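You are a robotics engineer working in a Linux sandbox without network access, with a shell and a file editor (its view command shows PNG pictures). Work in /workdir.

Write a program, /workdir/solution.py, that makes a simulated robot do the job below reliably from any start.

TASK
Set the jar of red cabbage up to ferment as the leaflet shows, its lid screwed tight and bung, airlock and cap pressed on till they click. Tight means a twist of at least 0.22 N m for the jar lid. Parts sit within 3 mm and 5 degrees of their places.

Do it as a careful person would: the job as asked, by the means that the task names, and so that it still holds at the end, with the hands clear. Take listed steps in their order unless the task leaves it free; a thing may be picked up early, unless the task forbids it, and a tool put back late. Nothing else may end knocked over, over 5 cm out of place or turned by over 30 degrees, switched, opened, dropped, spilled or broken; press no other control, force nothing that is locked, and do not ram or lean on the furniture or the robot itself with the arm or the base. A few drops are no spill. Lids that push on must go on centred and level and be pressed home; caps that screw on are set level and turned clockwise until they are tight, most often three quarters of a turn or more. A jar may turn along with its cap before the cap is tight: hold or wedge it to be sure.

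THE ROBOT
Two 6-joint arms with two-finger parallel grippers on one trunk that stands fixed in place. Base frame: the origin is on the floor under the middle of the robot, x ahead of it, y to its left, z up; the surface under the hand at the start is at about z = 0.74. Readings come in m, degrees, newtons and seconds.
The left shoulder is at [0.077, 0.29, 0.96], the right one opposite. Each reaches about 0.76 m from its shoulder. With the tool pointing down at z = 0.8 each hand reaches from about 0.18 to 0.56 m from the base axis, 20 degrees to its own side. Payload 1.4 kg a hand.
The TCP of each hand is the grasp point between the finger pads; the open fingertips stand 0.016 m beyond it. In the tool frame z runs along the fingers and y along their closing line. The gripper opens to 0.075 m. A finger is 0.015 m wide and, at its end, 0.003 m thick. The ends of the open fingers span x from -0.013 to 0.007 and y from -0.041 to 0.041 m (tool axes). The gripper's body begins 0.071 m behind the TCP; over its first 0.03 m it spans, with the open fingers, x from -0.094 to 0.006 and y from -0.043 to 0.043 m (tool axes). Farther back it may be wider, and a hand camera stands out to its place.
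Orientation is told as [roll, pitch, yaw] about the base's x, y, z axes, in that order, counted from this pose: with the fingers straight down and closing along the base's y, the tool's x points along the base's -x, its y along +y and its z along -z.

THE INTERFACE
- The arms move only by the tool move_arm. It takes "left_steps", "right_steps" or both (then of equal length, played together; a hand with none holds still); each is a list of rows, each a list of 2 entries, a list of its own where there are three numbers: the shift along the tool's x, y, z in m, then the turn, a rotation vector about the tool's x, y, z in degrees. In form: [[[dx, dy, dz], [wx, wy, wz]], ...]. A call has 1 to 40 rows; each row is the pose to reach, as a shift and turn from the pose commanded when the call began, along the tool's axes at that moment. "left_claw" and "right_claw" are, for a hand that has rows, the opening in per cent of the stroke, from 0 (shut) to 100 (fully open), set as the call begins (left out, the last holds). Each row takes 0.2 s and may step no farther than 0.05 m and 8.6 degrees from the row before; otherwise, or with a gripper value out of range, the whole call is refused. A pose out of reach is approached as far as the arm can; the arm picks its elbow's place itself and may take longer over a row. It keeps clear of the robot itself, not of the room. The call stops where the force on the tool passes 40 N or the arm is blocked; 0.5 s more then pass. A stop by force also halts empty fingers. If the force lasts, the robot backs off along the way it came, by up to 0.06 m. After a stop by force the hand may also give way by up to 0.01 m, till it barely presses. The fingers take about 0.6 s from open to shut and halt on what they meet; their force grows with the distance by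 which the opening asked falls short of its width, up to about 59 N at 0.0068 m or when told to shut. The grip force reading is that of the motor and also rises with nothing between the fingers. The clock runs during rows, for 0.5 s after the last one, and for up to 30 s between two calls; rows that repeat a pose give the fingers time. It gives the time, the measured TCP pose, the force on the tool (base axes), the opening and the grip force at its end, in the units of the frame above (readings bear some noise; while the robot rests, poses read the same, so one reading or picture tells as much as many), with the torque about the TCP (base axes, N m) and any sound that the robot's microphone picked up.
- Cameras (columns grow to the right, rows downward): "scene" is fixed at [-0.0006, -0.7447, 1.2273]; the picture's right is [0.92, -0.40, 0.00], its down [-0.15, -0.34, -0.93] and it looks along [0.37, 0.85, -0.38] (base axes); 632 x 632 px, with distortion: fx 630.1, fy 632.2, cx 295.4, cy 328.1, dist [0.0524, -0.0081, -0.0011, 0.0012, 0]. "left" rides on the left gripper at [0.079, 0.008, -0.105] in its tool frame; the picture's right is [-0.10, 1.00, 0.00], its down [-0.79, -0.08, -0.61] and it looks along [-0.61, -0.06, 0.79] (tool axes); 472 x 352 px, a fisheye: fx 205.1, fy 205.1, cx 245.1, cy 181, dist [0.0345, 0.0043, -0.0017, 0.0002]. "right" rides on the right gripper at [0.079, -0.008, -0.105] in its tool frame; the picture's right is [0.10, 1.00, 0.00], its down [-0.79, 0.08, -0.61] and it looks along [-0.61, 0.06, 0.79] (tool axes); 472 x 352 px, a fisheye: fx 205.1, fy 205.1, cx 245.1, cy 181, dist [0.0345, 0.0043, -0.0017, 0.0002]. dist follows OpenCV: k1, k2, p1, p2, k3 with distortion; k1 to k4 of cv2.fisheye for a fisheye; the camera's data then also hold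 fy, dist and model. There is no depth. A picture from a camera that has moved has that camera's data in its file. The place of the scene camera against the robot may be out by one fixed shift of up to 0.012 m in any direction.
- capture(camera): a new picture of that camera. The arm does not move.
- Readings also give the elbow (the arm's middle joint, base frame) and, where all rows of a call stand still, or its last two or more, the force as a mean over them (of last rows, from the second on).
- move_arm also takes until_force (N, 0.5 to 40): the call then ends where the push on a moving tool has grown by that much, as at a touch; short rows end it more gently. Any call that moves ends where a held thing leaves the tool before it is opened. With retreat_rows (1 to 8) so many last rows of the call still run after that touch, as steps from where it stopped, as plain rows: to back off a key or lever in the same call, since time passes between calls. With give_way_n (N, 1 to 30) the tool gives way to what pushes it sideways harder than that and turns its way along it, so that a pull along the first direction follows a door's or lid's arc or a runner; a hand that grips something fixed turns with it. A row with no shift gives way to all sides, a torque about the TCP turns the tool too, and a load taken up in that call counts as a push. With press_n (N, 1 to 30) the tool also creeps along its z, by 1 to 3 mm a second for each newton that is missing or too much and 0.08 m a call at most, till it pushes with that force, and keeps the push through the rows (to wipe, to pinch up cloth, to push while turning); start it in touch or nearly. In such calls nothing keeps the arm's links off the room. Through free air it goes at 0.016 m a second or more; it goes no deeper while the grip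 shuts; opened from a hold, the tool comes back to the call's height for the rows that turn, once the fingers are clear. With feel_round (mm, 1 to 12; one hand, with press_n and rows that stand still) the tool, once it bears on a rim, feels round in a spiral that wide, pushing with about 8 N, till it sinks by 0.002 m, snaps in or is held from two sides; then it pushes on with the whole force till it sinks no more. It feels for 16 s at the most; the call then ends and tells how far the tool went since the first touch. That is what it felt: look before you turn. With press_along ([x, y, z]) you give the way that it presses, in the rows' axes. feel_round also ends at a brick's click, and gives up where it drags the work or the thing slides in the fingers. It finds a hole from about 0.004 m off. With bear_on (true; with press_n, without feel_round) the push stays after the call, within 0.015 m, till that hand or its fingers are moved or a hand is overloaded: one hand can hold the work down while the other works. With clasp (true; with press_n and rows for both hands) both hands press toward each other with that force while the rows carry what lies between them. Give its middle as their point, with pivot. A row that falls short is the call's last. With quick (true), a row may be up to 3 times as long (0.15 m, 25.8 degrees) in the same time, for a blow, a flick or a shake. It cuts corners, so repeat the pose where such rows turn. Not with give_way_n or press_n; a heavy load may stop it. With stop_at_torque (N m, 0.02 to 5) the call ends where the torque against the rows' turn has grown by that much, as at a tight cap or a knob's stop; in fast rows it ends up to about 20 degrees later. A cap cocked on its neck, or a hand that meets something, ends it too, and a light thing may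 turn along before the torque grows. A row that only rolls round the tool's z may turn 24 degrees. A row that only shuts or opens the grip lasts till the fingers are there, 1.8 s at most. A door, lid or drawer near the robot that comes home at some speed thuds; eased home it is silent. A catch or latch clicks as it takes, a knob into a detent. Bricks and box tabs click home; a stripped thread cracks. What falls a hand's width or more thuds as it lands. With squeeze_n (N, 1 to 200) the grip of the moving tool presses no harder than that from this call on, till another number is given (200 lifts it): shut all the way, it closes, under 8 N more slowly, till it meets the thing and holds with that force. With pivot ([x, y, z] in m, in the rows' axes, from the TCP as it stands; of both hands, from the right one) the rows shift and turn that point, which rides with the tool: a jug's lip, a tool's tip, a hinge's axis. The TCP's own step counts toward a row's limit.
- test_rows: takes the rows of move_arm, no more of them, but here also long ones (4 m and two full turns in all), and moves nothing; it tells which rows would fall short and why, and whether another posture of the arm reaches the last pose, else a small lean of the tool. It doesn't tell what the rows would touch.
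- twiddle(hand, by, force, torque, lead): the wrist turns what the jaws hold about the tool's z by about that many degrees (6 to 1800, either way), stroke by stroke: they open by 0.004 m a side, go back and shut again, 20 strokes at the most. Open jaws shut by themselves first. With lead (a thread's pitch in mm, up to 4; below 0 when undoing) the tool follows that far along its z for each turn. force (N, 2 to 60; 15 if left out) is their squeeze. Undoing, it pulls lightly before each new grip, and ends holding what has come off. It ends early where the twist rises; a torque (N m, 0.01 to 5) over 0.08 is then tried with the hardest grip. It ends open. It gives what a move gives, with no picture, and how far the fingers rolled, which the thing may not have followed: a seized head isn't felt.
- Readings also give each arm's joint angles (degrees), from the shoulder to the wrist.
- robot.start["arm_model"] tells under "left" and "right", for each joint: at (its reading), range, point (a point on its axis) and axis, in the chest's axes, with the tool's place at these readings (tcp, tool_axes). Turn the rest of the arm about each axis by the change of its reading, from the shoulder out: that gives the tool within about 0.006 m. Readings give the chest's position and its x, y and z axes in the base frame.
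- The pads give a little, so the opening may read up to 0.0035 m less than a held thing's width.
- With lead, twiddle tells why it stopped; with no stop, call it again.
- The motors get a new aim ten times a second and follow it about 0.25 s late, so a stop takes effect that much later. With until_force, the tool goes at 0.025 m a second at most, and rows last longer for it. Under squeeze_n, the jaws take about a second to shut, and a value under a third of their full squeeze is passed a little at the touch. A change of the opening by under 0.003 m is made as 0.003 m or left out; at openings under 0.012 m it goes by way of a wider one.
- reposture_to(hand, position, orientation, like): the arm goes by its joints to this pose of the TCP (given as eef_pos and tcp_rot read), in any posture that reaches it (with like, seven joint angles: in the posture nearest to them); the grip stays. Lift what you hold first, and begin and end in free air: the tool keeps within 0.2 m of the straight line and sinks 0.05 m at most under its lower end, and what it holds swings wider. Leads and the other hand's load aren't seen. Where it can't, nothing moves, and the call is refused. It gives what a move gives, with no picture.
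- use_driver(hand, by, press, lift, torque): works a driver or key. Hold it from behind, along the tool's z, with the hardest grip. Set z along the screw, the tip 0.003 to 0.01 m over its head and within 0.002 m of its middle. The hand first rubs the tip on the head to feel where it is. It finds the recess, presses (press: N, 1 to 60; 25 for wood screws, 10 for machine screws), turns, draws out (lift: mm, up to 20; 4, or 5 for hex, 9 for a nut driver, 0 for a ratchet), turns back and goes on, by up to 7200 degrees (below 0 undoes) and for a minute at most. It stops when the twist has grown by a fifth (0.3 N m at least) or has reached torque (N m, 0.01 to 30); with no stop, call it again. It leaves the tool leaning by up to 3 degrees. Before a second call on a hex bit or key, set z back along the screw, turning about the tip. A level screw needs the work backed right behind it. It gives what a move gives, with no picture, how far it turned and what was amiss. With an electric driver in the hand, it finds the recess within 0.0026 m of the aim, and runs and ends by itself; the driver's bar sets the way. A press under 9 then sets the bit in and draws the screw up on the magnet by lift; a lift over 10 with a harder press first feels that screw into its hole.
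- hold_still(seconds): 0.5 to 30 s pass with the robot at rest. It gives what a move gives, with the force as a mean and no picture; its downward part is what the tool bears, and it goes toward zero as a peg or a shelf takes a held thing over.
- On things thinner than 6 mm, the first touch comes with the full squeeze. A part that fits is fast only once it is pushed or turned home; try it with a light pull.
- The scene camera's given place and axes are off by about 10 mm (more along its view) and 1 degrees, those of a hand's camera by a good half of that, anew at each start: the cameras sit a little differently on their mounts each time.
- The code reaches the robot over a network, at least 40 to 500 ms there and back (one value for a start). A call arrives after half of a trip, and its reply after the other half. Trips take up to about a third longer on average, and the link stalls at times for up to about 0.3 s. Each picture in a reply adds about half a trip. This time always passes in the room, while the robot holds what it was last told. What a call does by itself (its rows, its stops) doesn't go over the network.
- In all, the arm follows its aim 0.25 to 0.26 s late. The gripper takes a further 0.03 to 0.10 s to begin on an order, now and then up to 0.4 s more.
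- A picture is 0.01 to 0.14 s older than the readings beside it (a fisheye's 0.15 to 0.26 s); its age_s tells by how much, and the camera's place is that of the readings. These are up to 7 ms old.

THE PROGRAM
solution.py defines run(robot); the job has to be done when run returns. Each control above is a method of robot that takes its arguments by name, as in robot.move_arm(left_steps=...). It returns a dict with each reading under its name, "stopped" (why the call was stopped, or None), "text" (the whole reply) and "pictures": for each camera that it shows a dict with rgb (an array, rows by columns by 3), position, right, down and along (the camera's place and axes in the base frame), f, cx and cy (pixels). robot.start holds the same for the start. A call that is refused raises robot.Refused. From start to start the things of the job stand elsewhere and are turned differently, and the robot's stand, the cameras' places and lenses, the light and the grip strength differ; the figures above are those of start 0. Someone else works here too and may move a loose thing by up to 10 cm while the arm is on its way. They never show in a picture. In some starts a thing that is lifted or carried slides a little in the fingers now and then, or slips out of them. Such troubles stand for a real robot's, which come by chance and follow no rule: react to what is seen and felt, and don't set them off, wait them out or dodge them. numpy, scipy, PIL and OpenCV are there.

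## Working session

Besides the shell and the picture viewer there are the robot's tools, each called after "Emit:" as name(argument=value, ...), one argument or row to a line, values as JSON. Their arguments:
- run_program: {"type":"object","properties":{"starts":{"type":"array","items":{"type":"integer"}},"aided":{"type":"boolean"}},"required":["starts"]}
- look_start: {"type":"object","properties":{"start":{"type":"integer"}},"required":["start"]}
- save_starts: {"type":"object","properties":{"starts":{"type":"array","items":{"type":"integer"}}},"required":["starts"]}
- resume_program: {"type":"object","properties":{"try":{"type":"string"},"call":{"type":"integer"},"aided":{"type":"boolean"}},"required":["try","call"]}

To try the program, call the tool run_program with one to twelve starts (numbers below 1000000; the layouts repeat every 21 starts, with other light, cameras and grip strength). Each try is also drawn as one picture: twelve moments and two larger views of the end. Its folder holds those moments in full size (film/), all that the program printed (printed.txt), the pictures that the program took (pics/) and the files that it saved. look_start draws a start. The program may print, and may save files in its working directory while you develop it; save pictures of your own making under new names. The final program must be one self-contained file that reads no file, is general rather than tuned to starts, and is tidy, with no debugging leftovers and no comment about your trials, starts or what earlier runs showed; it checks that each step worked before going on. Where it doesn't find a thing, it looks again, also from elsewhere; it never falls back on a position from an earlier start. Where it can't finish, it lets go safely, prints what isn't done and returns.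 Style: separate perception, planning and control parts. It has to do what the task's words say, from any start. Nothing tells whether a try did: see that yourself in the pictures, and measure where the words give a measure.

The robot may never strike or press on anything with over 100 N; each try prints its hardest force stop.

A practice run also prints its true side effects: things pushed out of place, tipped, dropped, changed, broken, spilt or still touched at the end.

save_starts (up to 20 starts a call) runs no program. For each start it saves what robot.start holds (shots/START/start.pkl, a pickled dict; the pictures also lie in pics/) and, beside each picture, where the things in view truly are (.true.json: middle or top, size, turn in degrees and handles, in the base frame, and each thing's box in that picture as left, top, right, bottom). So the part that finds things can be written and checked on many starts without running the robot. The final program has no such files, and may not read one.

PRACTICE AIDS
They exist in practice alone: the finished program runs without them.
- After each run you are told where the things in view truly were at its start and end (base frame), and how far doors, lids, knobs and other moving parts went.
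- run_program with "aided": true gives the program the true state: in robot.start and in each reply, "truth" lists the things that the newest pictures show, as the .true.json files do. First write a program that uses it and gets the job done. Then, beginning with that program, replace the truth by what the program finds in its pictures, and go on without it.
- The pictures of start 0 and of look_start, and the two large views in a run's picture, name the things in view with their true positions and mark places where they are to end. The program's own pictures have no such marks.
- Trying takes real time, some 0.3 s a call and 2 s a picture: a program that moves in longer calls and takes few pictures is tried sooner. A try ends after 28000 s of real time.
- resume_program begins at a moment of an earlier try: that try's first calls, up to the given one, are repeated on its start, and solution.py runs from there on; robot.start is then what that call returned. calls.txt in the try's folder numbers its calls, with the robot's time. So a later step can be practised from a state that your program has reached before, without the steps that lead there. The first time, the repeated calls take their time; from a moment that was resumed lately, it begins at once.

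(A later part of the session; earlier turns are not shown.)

```bash
cd /workdir && ls && wc -l src/* && cat src/00_head* src/10_geometry* src/20_vision*
```

```text
dev
pics
runs
shots
solution.py
src
start0
    16 src/00_head.py
   230 src/10_geometry.py
   357 src/20_vision.py
   333 src/25_world.py
   132 src/28_survey.py
   374 src/30_planning.py
   193 src/40_control.py
   491 src/50_task.py
  2126 total
"""Set a jar of red cabbage up to ferment, as its leaflet shows.

Order: pressing grid, two weights, lid (screwed tight), bung, airlock, float, cap.

The file has five parts: geometry, perception, planning, control and the task.
Lengths are in metres and angles in radians unless a name says otherwise.
"""
from collections import namedtuple
from contextlib import suppress
from functools import partial

import cv2
import numpy as np
from scipy.sparse.csgraph import dijkstra
from scipy.spatial.transform import Rotation

# =============================================================================
# Geometry: poses, the arms and the things of the job
# =============================================================================

MM = 0.001
DEG = np.pi / 180
UP = np.array([0.0, 0.0, 1.0])
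TABLE_Z = 0.74

SIDES = ("left", "right")
MIRROR = {"left": 1, "right": -1}
ARM_BASE = {"left": np.array([0.06, 0.3, 0.96]), "right": np.array([0.06, -0.3, 0.96])}
JOINT_LOW = np.array([-148, -88, 2, -88, -88, -118]) * DEG
JOINT_HIGH = np.array([148, 118, 175, 88, 88, 118]) * DEG
STRAIGHT_ELBOW = 26 * DEG
SHOULDER_OFFSET = 0.02
UPPER_ARM = 0.264
FOREARM = np.array([0.245, 0.0, 0.06])
WRIST_DROP = 0.074
WRIST_TO_TCP = np.array([-0.044, 0.0, -0.1664])
LINK_WEIGHTS = 9.8 * np.array([1.4, 1.0, 0.45, 1.1])
FINGERS_DOWN = np.diag([-1.0, 1.0, -1.0])
STROKE = 0.075
PARKED = {side: np.array([50 * MIRROR[side], -5, 90, 80, 0, 0]) * DEG for side in SIDES}

# Each round thing as it shows in a picture: a stack of cylinders (radius, bottom, top) over its origin.
SHAPES = {
    "jar": [(0.0565, 0.002, 0.011)],
    "cabbage": [(0.052, 0.011, 0.100)],
    "grid": [(0.040, 0.004, 0.0045), (0.0055, 0.0045, 0.043), (0.003, 0.043, 0.046)],
    "weight": [(0.0265, 0.0005, 0.016)],
    "lid": [(0.0518, 0.0, 0.0142), (0.023, 0.0142, 0.033)],
    "bung": [(0.009, 0.0, 0.014), (0.014, 0.014, 0.030)],
    "airlock": [(0.004, 0.0, 0.022), (0.017, 0.022, 0.080)],
    "float": [(0.011, 0.0, 0.036)],
    "sunk float": [(0.011, 0.0, 0.036)],
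    "cap": [(0.0207, 0.0, 0.016)],
    "stand": [(0.037, 0.0, 0.024)],
}


def axis_rotation(axis, angle):
    """Rotation about a coordinate axis. Like most helpers here it also takes arrays of its values."""
    i, j = (axis + 1) % 3, (axis + 2) % 3
    R = np.zeros(np.shape(angle) + (3, 3))
    R[..., axis, axis] = 1
    R[..., i, i] = R[..., j, j] = np.cos(angle)
    R[..., j, i], R[..., i, j] = np.sin(angle), -np.sin(angle)
    return R


rot_x, rot_y, rot_z = (partial(axis_rotation, axis) for axis in range(3))


def rot(vector):
    return cv2.Rodrigues(np.asarray(vector, float))[0]


def rot_vector(R):
    return Rotation.from_matrix(R).as_rotvec()


def skew(v):
    return np.array([[0, -v[2], v[1]], [v[2], 0, -v[0]], [-v[1], v[0], 0]])


def length(v):
    return np.linalg.norm(v, axis=-1)


def unit(v):
    return v / (length(v)[..., None] + 1e-12)


def wrap(angle):
    return (angle + np.pi) % (2 * np.pi) - np.pi


def heading_of(v):
    return np.arctan2(v[..., 1], v[..., 0])


def angle_between(a, b):
    return np.arccos(np.clip((unit(a) * unit(b)).sum(-1), -1, 1))


def swing(a, b):
    """The smallest rotation that takes direction a to direction b."""
    return rot(unit(np.cross(a, b)) * angle_between(a, b))


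def pose(R=np.eye(3), p=(0, 0, 0)):
    T = np.zeros(np.broadcast_shapes(np.shape(R)[:-2], np.shape(p)[:-1]) + (4, 4))
    T[..., :3, :3], T[..., :3, 3], T[..., 3, 3] = R, p, 1
    return T


def inverse(T):
    return pose(T[:3, :3].T, -T[:3, :3].T @ T[:3, 3])


def carry(T, points):
    return np.asarray(points) @ T[:3, :3].T + T[:3, 3]


def nudged(T, twist):
    """T shifted by twist[:3] and turned about its own origin by twist[3:], in its parent's axes."""
    return pose(rot(twist[3:]) @ T[..., :3, :3], T[..., :3, 3] + twist[:3])


def shifted(T, shift):
    return pose(T[..., :3, :3], T[..., :3, 3] + shift)


def twist_between(A, B):
    return np.r_[B[:3, 3] - A[:3, 3], rot_vector(B[:3, :3] @ A[:3, :3].T)]


def hand_rotation(heading, tilt):
    """Fingers that close horizontally and point down, leaning by tilt towards the heading."""
    return rot_z(heading) @ rot_y(-tilt) @ FINGERS_DOWN


def outward(side, T):
    """The level direction from an arm's base to a pose."""
    return unit((T[:3, 3] - ARM_BASE[side]) * [1, 1, 0])


def other_side(side):
    return SIDES[side == "left"]


def arm_chain(side, q):
    """Tool pose, and a point on and the direction of each joint's axis."""
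    R0 = rot_z(q[..., 0])
    R1 = R0 @ rot_y(q[..., 1])
    R2 = R1 @ rot_y(q[..., 2] - np.pi / 2)
    R3 = R2 @ rot_y(q[..., 3] - np.pi / 2)
    R4 = R3 @ rot_x(q[..., 4])
    R5 = R4 @ rot_z(q[..., 5])
    base = ARM_BASE[side] + np.zeros_like(R0[..., 0])
    shoulder = base + SHOULDER_OFFSET * R0[..., 0]
    elbow = shoulder + UPPER_ARM * R1[..., 2]
    wrist = elbow + R2 @ FOREARM
    hand = wrist - WRIST_DROP * R3[..., 2]
    points = np.stack([base, shoulder, elbow, wrist, hand, hand], -2)
    axes = np.stack([R0[..., 2], R0[..., 1], R0[..., 1], R0[..., 1], R3[..., 0], R4[..., 2]], -2)
    return pose(R5 @ FINGERS_DOWN, hand + R5 @ WRIST_TO_TCP), points, axes


def jacobian(side, q):
    """How the tool is shifted and turned by each joint."""
    tool, points, axes = arm_chain(side, q)
    return np.c_[np.cross(axes, tool[:3, 3] - points), axes].T


def load_torques(side, q, point, force):
    """Joint torques with which a point of the tool exerts a force."""
    return jacobian(side, q).T @ np.r_[force, np.cross(forward(side, q)[:3, :3] @ point, force)]


def forward(side, q):
    return arm_chain(side, q)[0]


def solve_joints(side, T):
    """Joint angles for a tool pose, whatever their limits; for one too far off, the elbow is straight."""
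    R = T[..., :3, :3] @ FINGERS_DOWN
    hand = T[..., :3, 3] - R @ WRIST_TO_TCP - ARM_BASE[side]
    heading = heading_of(hand)
    M = rot_z(-heading) @ R
    pitch = np.arctan2(M[..., 0, 2], M[..., 2, 2])
    x = length(hand[..., :2]) - SHOULDER_OFFSET + WRIST_DROP * np.sin(pitch)
    z = hand[..., 2] + WRIST_DROP * np.cos(pitch)
    forearm = length(FOREARM)
    cosine = np.clip((x * x + z * z - UPPER_ARM ** 2 - forearm ** 2) / (2 * UPPER_ARM * forearm), -1, 1)
    bend = np.arccos(cosine)
    shoulder = np.arctan2(x, z) - np.arctan2(forearm * np.sin(bend), UPPER_ARM + forearm * cosine)
    elbow = bend + np.arctan2(FOREARM[2], FOREARM[0])
    return np.stack([heading, shoulder, elbow, pitch + np.pi - shoulder - elbow,
                     np.arcsin(np.clip(-M[..., 1, 2], -1, 1)), np.arctan2(M[..., 1, 0], M[..., 1, 1])], -1)


def joint_room(q):
    """How far the joints are from their nearest limit; a nearly straight elbow counts as a limit."""
    return np.minimum(np.minimum(q - JOINT_LOW, JOINT_HIGH - q).min(-1), (q[..., 2] - STRAIGHT_ELBOW) / 2)


def gravity_torques(side, q):
    """Rough torque of the arm's own weight about each joint (N m)."""
    tool, points, axes = arm_chain(side, q)
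    centres = np.concatenate([(points[..., 1:4, :] + points[..., 2:5, :]) / 2,
                              points[..., 4:5, :] + 0.055 * tool[..., None, :3, 2]], -2)
    torques = np.zeros(np.shape(q))
    for j in range(1, 5):
        arm = LINK_WEIGHTS[j - 1:] @ (centres[..., j - 1:, :] - points[..., j:j + 1, :])
        torques[..., j] = arm[..., 0] * axes[..., j, 1] - arm[..., 1] * axes[..., j, 0]
    return torques


def height_of(kind):
    return SHAPES[kind][-1][2]


def radius_of(kind):
    return max(radius for radius, _, _ in SHAPES[kind])


def middle_of(kind, T):
    return T[:3, 3] + T[:3, 2] * height_of(kind) / 2


def is_upright(T):
    return T[2, 2] > 0.8


def is_lying(T):
    return abs(T[2, 2]) < 0.8


def standing(xy, z=TABLE_Z):
    return pose(p=(xy[0], xy[1], z))


def lying(kind, xy, yaw):
    """A thing on its side on the table, its middle over xy and its top end towards yaw."""
    R = rot_z(yaw) @ rot_y(np.pi / 2)
    return pose(R, np.r_[xy[:2], TABLE_Z + radius_of(kind)] - R[:, 2] * height_of(kind) / 2)


# =============================================================================
# Perception: pictures, outlines and the map
# =============================================================================

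# Hue (degrees), its tolerance and the range of saturation, with the table's colour taken as white.
COLOURS = {
    "jar": (182, 30, 0.12, 9), "cabbage": (-42, 38, 0.08, 9), "grid": (-100, 28, 0.03, 0.125),
    "weight": (-110, 13, 0.19, 9), "lid": (182, 25, 0.17, 9), "bung": (53, 10, 0.38, 9),
    "airlock": (-120, 28, 0.07, 0.45), "float": (80, 12, 0.28, 9), "cap": (26, 14, 0.33, 9),
    "stand": (62, 14, 0.11, 0.33), "paper": (-100, 40, 0.03, 0.13), "sunk float": (112, 32, 0.04, 0.25),
}
OPAQUE = ("grid", "weight", "lid", "bung", "float", "cap")

Edges = namedtuple("Edges", "points pixels normals")


class View:
    """One picture with its lens, split into colour channels."""

    def __init__(self, picture):
        self.rgb = picture["rgb"]
        self.focal = np.array([picture["f"], picture.get("fy", picture["f"])])
        self.centre = np.array([picture["cx"], picture["cy"]])
        self.dist = np.array(picture.get("dist", np.zeros(5)))
        self.fisheye = picture.get("model") == "fisheye"
        axes = np.array([picture["right"], picture["down"], picture["along"]]).T
        self.given_pose = pose(Rotation.from_matrix(axes).as_matrix(), picture["position"])
        self.pose = self.given_pose

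    def balance(self, white):
        colour = (self.rgb / white).astype(np.float32)
        r, g, b = np.moveaxis(colour, 2, 0)
        warm, yellow = (r - g) / 2, (r + g - 2 * b) * 0.2887
        self.linear = colour ** 2.2
        self.light = (r + g + b) / 3
        self.saturation = np.hypot(warm, yellow) / (self.light + 0.02)
        self.hue = np.degrees(np.arctan2(yellow, warm))
        self.robot = (self.light < 0.33) & (self.saturation < 0.2)
        self.hand = cv2.dilate(cv2.erode(self.robot.astype(np.uint8), np.ones((3, 3))), np.ones((7, 7))) > 0
        self.table = (self.saturation < 0.04) & (self.light > 0.55)
        self.masks = {}

    def table_colour(self):
        """Median colour of the bright pixels where the table should be; None if little shows."""
        x, y = np.meshgrid(np.arange(0.25, 0.65, 0.01), np.arange(-0.4, 0.5, 0.01))
        pixels = self.project(np.c_[x.ravel(), y.ravel(), np.full(x.size, TABLE_Z)])
        colours = self.sample(self.rgb, pixels).astype(float)
        warm = (colours[:, 0] > 1.02 * colours[:, 2]) & (colours.min(1) > 0.68 * colours.max(1))
        colours = colours[warm & (colours[:, 2] > 75)]
        if len(colours) < 60:
            return None
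        light = colours.sum(1)
        return np.median(colours[light > 0.7 * np.percentile(light, 85)], 0)

    def mask(self, kind):
        if kind not in self.masks:
            hue, tolerance, low, high = COLOURS[kind]
            darkest = 0.7 if kind in ("grid", "paper") else 0.15
            self.masks[kind] = ((np.abs((self.hue - hue + 180) % 360 - 180) < tolerance)
                                & (self.saturation > low) & (self.saturation < high)
                                & (self.light > darkest))
        return self.masks[kind]

    def pixels_of(self, X):
        """Pixels of points given in the camera's axes."""
        d = self.dist
        if self.fisheye:
            r = np.hypot(X[..., 0], X[..., 1]) + 1e-12
            t = np.arctan2(r, X[..., 2])
            scale = t * np.polyval([d[3], d[2], d[1], d[0], 1], t * t) / r
            flat = X[..., :2] * scale[..., None]
        else:
            x, y = np.moveaxis(X[..., :2] / np.maximum(X[..., 2:], 1e-3), -1, 0)
            r2 = np.minimum(x * x + y * y, 2)
            k = np.polyval([d[4], d[1], d[0], 1], r2)
            flat = np.stack([x * k + 2 * d[2] * x * y + d[3] * (r2 + 2 * x * x),
                             y * k + d[2] * (r2 + 2 * y * y) + 2 * d[3] * x * y], -1)
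        return flat * self.focal + self.centre

    def rays_of(self, pixels):
        """Unit rays in the camera's axes."""
        pixels = np.asarray(pixels, float)
        flat = (pixels - self.centre) / self.focal
        for _ in range(6):
            if self.fisheye:
                t = np.linalg.norm(flat, axis=-1, keepdims=True)
                rays = np.concatenate([unit(flat) * np.sin(t), np.cos(t)], -1)
            else:
                rays = unit(np.concatenate([flat, np.ones_like(flat[..., :1])], -1))
            flat = flat + 0.9 * (pixels - self.pixels_of(rays)) / self.focal
        return rays

    def project(self, points):
        return self.pixels_of(carry(inverse(self.pose), points))

    def on_plane(self, pixels, z):
        rays = self.rays_of(pixels) @ self.pose[:3, :3].T
        reach = (z - self.pose[2, 3]) / np.minimum(rays[..., 2:], -1e-3)
        return self.pose[:3, 3] + rays * reach

    @staticmethod
    def sample(image, pixels):
        """Interpolated values of an image; zero outside it."""
        if image.dtype == bool:
            image = image.astype(np.float32)
        flat = np.clip(pixels.reshape(-1, 2), -9, 9999).astype(np.float32)
        padded = np.resize(flat, (-(-max(len(flat), 1) // 256), 256, 2))
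        values = cv2.remap(image, padded, None, cv2.INTER_LINEAR)
        values = values.reshape(-1, *image.shape[2:])[:len(flat)]
        return values.reshape(*pixels.shape[:-1], *image.shape[2:])


def ray_depths(shape, origin, rays):
    """Distance along each ray to a stack of cylinders, in the stack's axes; infinite for a miss."""
    depth = np.full(len(rays), np.inf)
    a = rays[:, 0] ** 2 + rays[:, 1] ** 2 + 1e-12
    b = rays[:, :2] @ origin[:2]
    rise = np.where(np.abs(rays[:, 2]) < 1e-9, 1e-9, rays[:, 2])
    for radius, bottom, top in shape:
        gap = b * b - a * (origin[:2] @ origin[:2] - radius ** 2)
        root = np.sqrt(np.maximum(gap, 0))
        ends = np.sort([(bottom - origin[2]) / rise, (top - origin[2]) / rise], 0)
        enter, leave = np.maximum((-b - root) / a, ends[0]), np.minimum((root - b) / a, ends[1])
        depth = np.minimum(depth, np.where((gap > 0) & (leave > np.maximum(enter, 0)), enter, np.inf))
    return depth


def rim_points(radius, z, count):
    a = np.arange(count) * 2 * np.pi / count
    points = np.c_[radius * np.cos(a), radius * np.sin(a), np.full(count, z)]
    return points, np.c_[-np.sin(a), np.cos(a), np.zeros(count)]


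def outline(view, shape, T):
    """Points on the silhouette of a shape at pose T in the camera: own axes, pixels, outward normals."""
    eye = inverse(T)[:3, 3]
    distance, aside = np.linalg.norm(eye), np.hypot(eye[0], eye[1])
    density = view.focal[0] / distance / 1.5
    parts = []
    for radius, bottom, top in shape:
        count = int(np.clip(2 * np.pi * radius * density, 12, 140))
        parts += [rim_points(radius, z, count) for z in (bottom, top)]
        if aside > radius:
            count = int(np.clip((top - bottom) * density * aside / distance, 1, 40))
            heights = bottom + (top - bottom) * (np.arange(count) + 0.5) / count
            for a in np.arctan2(eye[1], eye[0]) + np.array([-1, 1]) * np.arccos(radius / aside):
                points = np.outer(heights, UP) + radius * np.array([np.cos(a), np.sin(a), 0])
                parts.append((points, np.tile(UP, (count, 1))))
    points, tangents = (np.vstack(column) for column in zip(*parts))
    pixels = view.pixels_of(carry(T, points))
    normals = unit(view.pixels_of(carry(T, points + 1e-4 * tangents)) - pixels) @ [[0, -1], [1, 0]]
    beside = view.rays_of(np.vstack([pixels + 0.3 * normals, pixels - 0.3 * normals])) @ T[:3, :3]
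    ahead, behind = np.isfinite(ray_depths(shape, eye, beside)).reshape(2, -1)
    normals[ahead] *= -1
    keep = ahead != behind
    return points[keep], pixels[keep], normals[keep]


def search_lines(pixels, normals, reach):
    offsets = np.arange(-reach - 3, reach + 3.01, 0.5)
    return offsets, pixels[:, None] + normals[:, None] * offsets[:, None]


def slopes_of(profiles):
    slopes = np.zeros_like(profiles)
    slopes[:, 2:-2] = profiles[:, 4:] + profiles[:, 3:-1] - profiles[:, 1:-3] - profiles[:, :-4]
    return slopes


def between(inside, outside):
    """The places on each search line that have an inside shortly before and an outside shortly after them."""
    return np.pad(inside[:, :-12] & outside[:, 12:] & outside[:, 10:-2], ((0, 0), (6, 6)))


def peaks_of(slopes):
    return np.pad((slopes[:, 1:-1] >= slopes[:, 2:]) & (slopes[:, 1:-1] >= slopes[:, :-2]), ((0, 0), (1, 1)))


def best_edges(points, pixels, normals, offsets, slopes, merits):
    """The best peak of slope on each search line that has one; merits weigh the places."""
    scores = slopes * merits * peaks_of(slopes) * (1 - 0.5 * np.abs(offsets) / offsets[-1])
    best, near = scores.argmax(1).clip(3, len(offsets) - 4), np.arange(-3, 4)
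    peak = np.take_along_axis(slopes, best[:, None] + near, 1)
    peak = np.maximum(peak - 0.6 * peak[:, 3:4], 0)
    offset, found = offsets[best] + 0.5 * (peak @ near) / (peak.sum(1) + 1e-9), scores.max(1) > 0
    return Edges(points[found], (pixels + normals * offset[:, None])[found], normals[found])


def edge_profiles(view, kind, lines, colours):
    """Along each line of pixels, a value that rises where a thing ends, and which pixels are the thing's."""
    if kind == "airlock":
        warmth = np.log((colours[..., 0] + 0.01) / (colours[..., 2] + 0.01))
        step = warmth - np.median(warmth[:, -4:], 1, keepdims=True)
        return 0.4 * np.clip(step, -0.45, 0.1), (step < -0.2) & (warmth < -0.25)
    own = view.sample(view.mask(kind), lines) > 0.5
    if kind == "sunk float":
        return 0.4 * np.log((colours[..., 2] + 0.01) / (colours[..., 1] + 0.01)), own
    if kind == "grid" or not own.any():
        return -0.6 * colours[..., 2], own
    deep = own[:, :-4] & own[:, 4:]
    tint = unit(np.median(unit(colours[:, :-4][deep] if deep.any() else colours[own]), 0))
    return np.linalg.norm(colours - (colours @ tint)[..., None] * tint, axis=2), own


class EdgeSearch:
    """Search lines across the silhouette of a thing expected at pose T in the camera; screens may hide some.

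    counts tells how many lines are in sight, and on how many the thing's own colour ends.
    By contrast, an opaque thing is also measured where a sheen or a like background hides its colour.
    """

    def __init__(self, view, kind, T, reach, screens=(), by_contrast=False):
        points, pixels, normals = outline(view, SHAPES[kind], T)
        shown = (view.sample(view.light, pixels + 3 * normals) > 0.05) & (view.sample(view.hand, pixels) < 0.5)
        distances = length(carry(T, points))
        for shape, other, behind in screens:
            rays = view.rays_of(pixels[shown] + normals[shown]) @ other[:3, :3]
            shown[shown] = ray_depths(shape, inverse(other)[:3, 3], rays) > distances[shown] + behind
        self.expected = Edges(points[shown], pixels[shown], normals[shown])
        self.offsets, lines = search_lines(pixels[shown], normals[shown], reach)
        colours = view.sample(view.linear, lines)
        profiles, own = edge_profiles(view, kind, lines, colours)
        free = (view.sample(view.robot, lines) < 0.3) & (view.sample(view.light, lines) > 0.1)
        self.slopes, ends = slopes_of(profiles), between(own, free & ~own)
        self.merits = ends & (self.slopes > 0.08)
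        self.strengths = 1.0 * self.merits
        self.counts = (shown.sum(), (self.merits & peaks_of(self.slopes)).any(1).sum())
        if by_contrast and kind in OPAQUE:
            self.slopes = length(slopes_of(colours))
            contrasts = between(free, free) * self.slopes / (length(colours) + 0.02)
            self.merits = (contrasts > 0.2) * (1 + ends)
            self.strengths = np.minimum(contrasts / 0.6, 1) * (0.8 + 0.2 * ends)

    def edges(self):
        return best_edges(*self.expected, self.offsets, self.slopes, self.merits)

    def support(self, moves):
        """The share of the outline that lies on an edge for each row of moves along the search lines."""
        peaks = self.strengths * peaks_of(self.slopes)
        nearness = np.exp(-(self.offsets - self.offsets[:, None]) ** 2 / 2)
        marks = (peaks[:, None] * nearness).max(2)
        columns = np.round(2 * (moves - self.offsets[0])).astype(int).clip(0, len(self.offsets) - 1)
        return marks[np.arange(len(marks)), columns].sum(1) / max(len(marks), 1)


def edge_slopes(view, edges, T):
    """How far each edge moves along its normal for a nudge of the pose T, in the camera's axes."""
    X = carry(T, edges.points)
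    moved = view.pixels_of(X[None] + 1e-6 * np.eye(3)[:, None]) - view.pixels_of(X)
    gradient = (moved * edges.normals).sum(2).T / 1e-6
    return np.c_[gradient, np.cross(X - T[:3, 3], gradient)]


def edge_misfit(view, edges, T):
    return ((view.pixels_of(carry(T, edges.points)) - edges.pixels) * edges.normals).sum(1)


def edge_information(view, edges, T, tolerance, slack=0.15, give=0.0):
    """Normal equations of the edges for a nudge of the pose T, in the camera's axes.

    The outline as a whole may be shifted by about slack pixels, and swollen, tapered or stretched by give more.
    """
    misfit, slopes = edge_misfit(view, edges, T), edge_slopes(view, edges, T)
    heights = edges.points[:, 2] - edges.points[:, 2].mean()
    J = np.c_[slopes, edges.normals, np.ones(len(misfit)), heights / (heights.std() + 2 * MM),
              np.abs(slopes[:, :3] @ T[:3, 2]) / length(slopes[:, :3])]
    weights = 1 / (1 + (misfit / tolerance) ** 2) ** 2 / max(tolerance, 0.6) ** 2
    H, g = J.T * weights @ J, J.T * weights @ misfit
    gain = np.linalg.solve(H[6:, 6:] + np.diag((slack + give * np.array([0, 0, 1, 0.5, 0.5])) ** -2.0), H[6:, :6]).T
    return H[:6, :6] - gain @ H[6:, :6], g[:6] - gain @ g[6:]


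def finger_outline(opening):
    """The outer and inner edge of each finger as the hand's camera sees them, with the side that is free."""
    z_outer, z_inner = np.linspace(13, -44, 40), np.linspace(16, -20, 20)
    thickness = np.interp(-z_outer, np.arange(-16, 49, 8), [2.4, 3.6, 5, 6.2, 8.1, 11.6, 14.8, 18, 21.2])
    flare = np.interp(-z_inner, np.arange(-16, 25, 10), [-5.3, -14.9, -22.4, -28.5, -37.3])
    half = opening / 2 / MM
    for side in (-1, 1):
        yield np.c_[7 + 0.0091 * (16 - z_outer), side * (half + thickness), z_outer] * MM, side
        x, z = np.r_[np.linspace(3, -5.3, 6)[:-1], flare], np.r_[np.full(5, 16), z_inner]
        yield np.c_[x, np.full(25, side * (half + 0.4)), z] * MM, -side


def calibrate_mount(views, opening, given):
    """True pose of a hand's camera in the tool, from where its pictures show the fingers."""
    tool, total = inverse(given), np.zeros(6)
    prior = np.diag(1 / np.repeat([5 * MM, 0.35 * DEG], 3) ** 2)
    for reach in (16, 12, 8, 5, 3, 2, 2):
        sightings = []
        for view in views:
            parts = []
            for points, side in finger_outline(opening):
                pixels = view.pixels_of(carry(tool, points))
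                normals = unit(np.gradient(pixels, axis=0)) @ [[0, -1], [1, 0]]
                normals *= np.sign(normals[:, :1]) * side
                offsets, lines = search_lines(pixels, normals, reach)
                light = view.sample(view.linear, lines).mean(2)
                slopes = slopes_of(light)
                merits = between(light < 0.09, light > 0.15) & (slopes > 0.05)
                parts.append(best_edges(points, pixels, normals, offsets, slopes, merits))
            sightings.append((view, Edges(*(np.vstack(column) for column in zip(*parts)))))
        for _ in range(3):
            H, g = prior.copy(), prior @ total
            for view, edges in sightings:
                information, pull = edge_information(view, edges, tool, reach / 2.5)
                H, g = H + information, g + pull
            total = total - np.linalg.solve(H, g)
            tool = nudged(inverse(given), total)
    return inverse(tool)


def silhouette(view, kind, T):
    """Filled outline of a thing at the base pose T, as a mask of the picture."""
    image = np.zeros(view.light.shape, np.uint8)
    for radius, bottom, top in SHAPES[kind]:
        points = np.vstack([rim_points(radius, z, 20)[0] for z in (bottom, top)])
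        pixels = np.clip(view.project(carry(T, points)), -999, 1999)
        cv2.fillConvexPoly(image, cv2.convexHull((pixels * 8).astype(np.int32)), 1, shift=3)
    return image > 0


Blob = namedtuple("Blob", "pixel place size region")


def find_blobs(view, kind, smallest=0.5, largest=1.4):
    """Patches of a thing's colour that lie on the table and have about its size."""
    mask = view.mask(kind).astype(np.uint8)
    if kind in ("grid", "airlock", "cabbage"):
        mask = cv2.morphologyEx(mask, cv2.MORPH_CLOSE, np.ones((3, 3), np.uint8))
    if kind in ("grid", "airlock", "stand"):
        mask = cv2.morphologyEx(mask, cv2.MORPH_OPEN, np.ones((3, 3), np.uint8))
    blobs = []
    for contour in cv2.findContours(mask, cv2.RETR_EXTERNAL, cv2.CHAIN_APPROX_NONE)[0]:
        moments = cv2.moments(contour)
        if moments["m00"] < 15:
            continue
        pixel = np.array([moments["m10"], moments["m01"]]) / moments["m00"]
        place = view.on_plane(pixel, TABLE_Z + blob_height(kind))
        if not (0.05 < place[0] < 0.95 and abs(place[1]) < 0.75):
            continue
        region = cv2.drawContours(np.zeros_like(mask), [contour], 0, 1, -1)
        poses = [lying(kind, place, a) for a in (0, 1.6)] if kind == "airlock" else [standing(place)]
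        size = region.sum() / max(np.mean([silhouette(view, kind, T).sum() for T in poses]), 1)
        if not smallest < size < largest:
            continue
        near, far = (cv2.dilate(region, np.ones((n, n), np.uint8)) > 0 for n in (7, 11))
        if view.table[far & ~near].mean() > (0.25 if kind == "cabbage" else 0.4):
            blobs.append(Blob(pixel, place, size, region > 0))
    return blobs


def blob_height(kind):
    """Height over the table of the point that the middle of a thing's patch shows."""
    return {"airlock": 0.017, "grid": 0.004, "cabbage": 0.055}.get(kind, height_of(kind) / 2)
```

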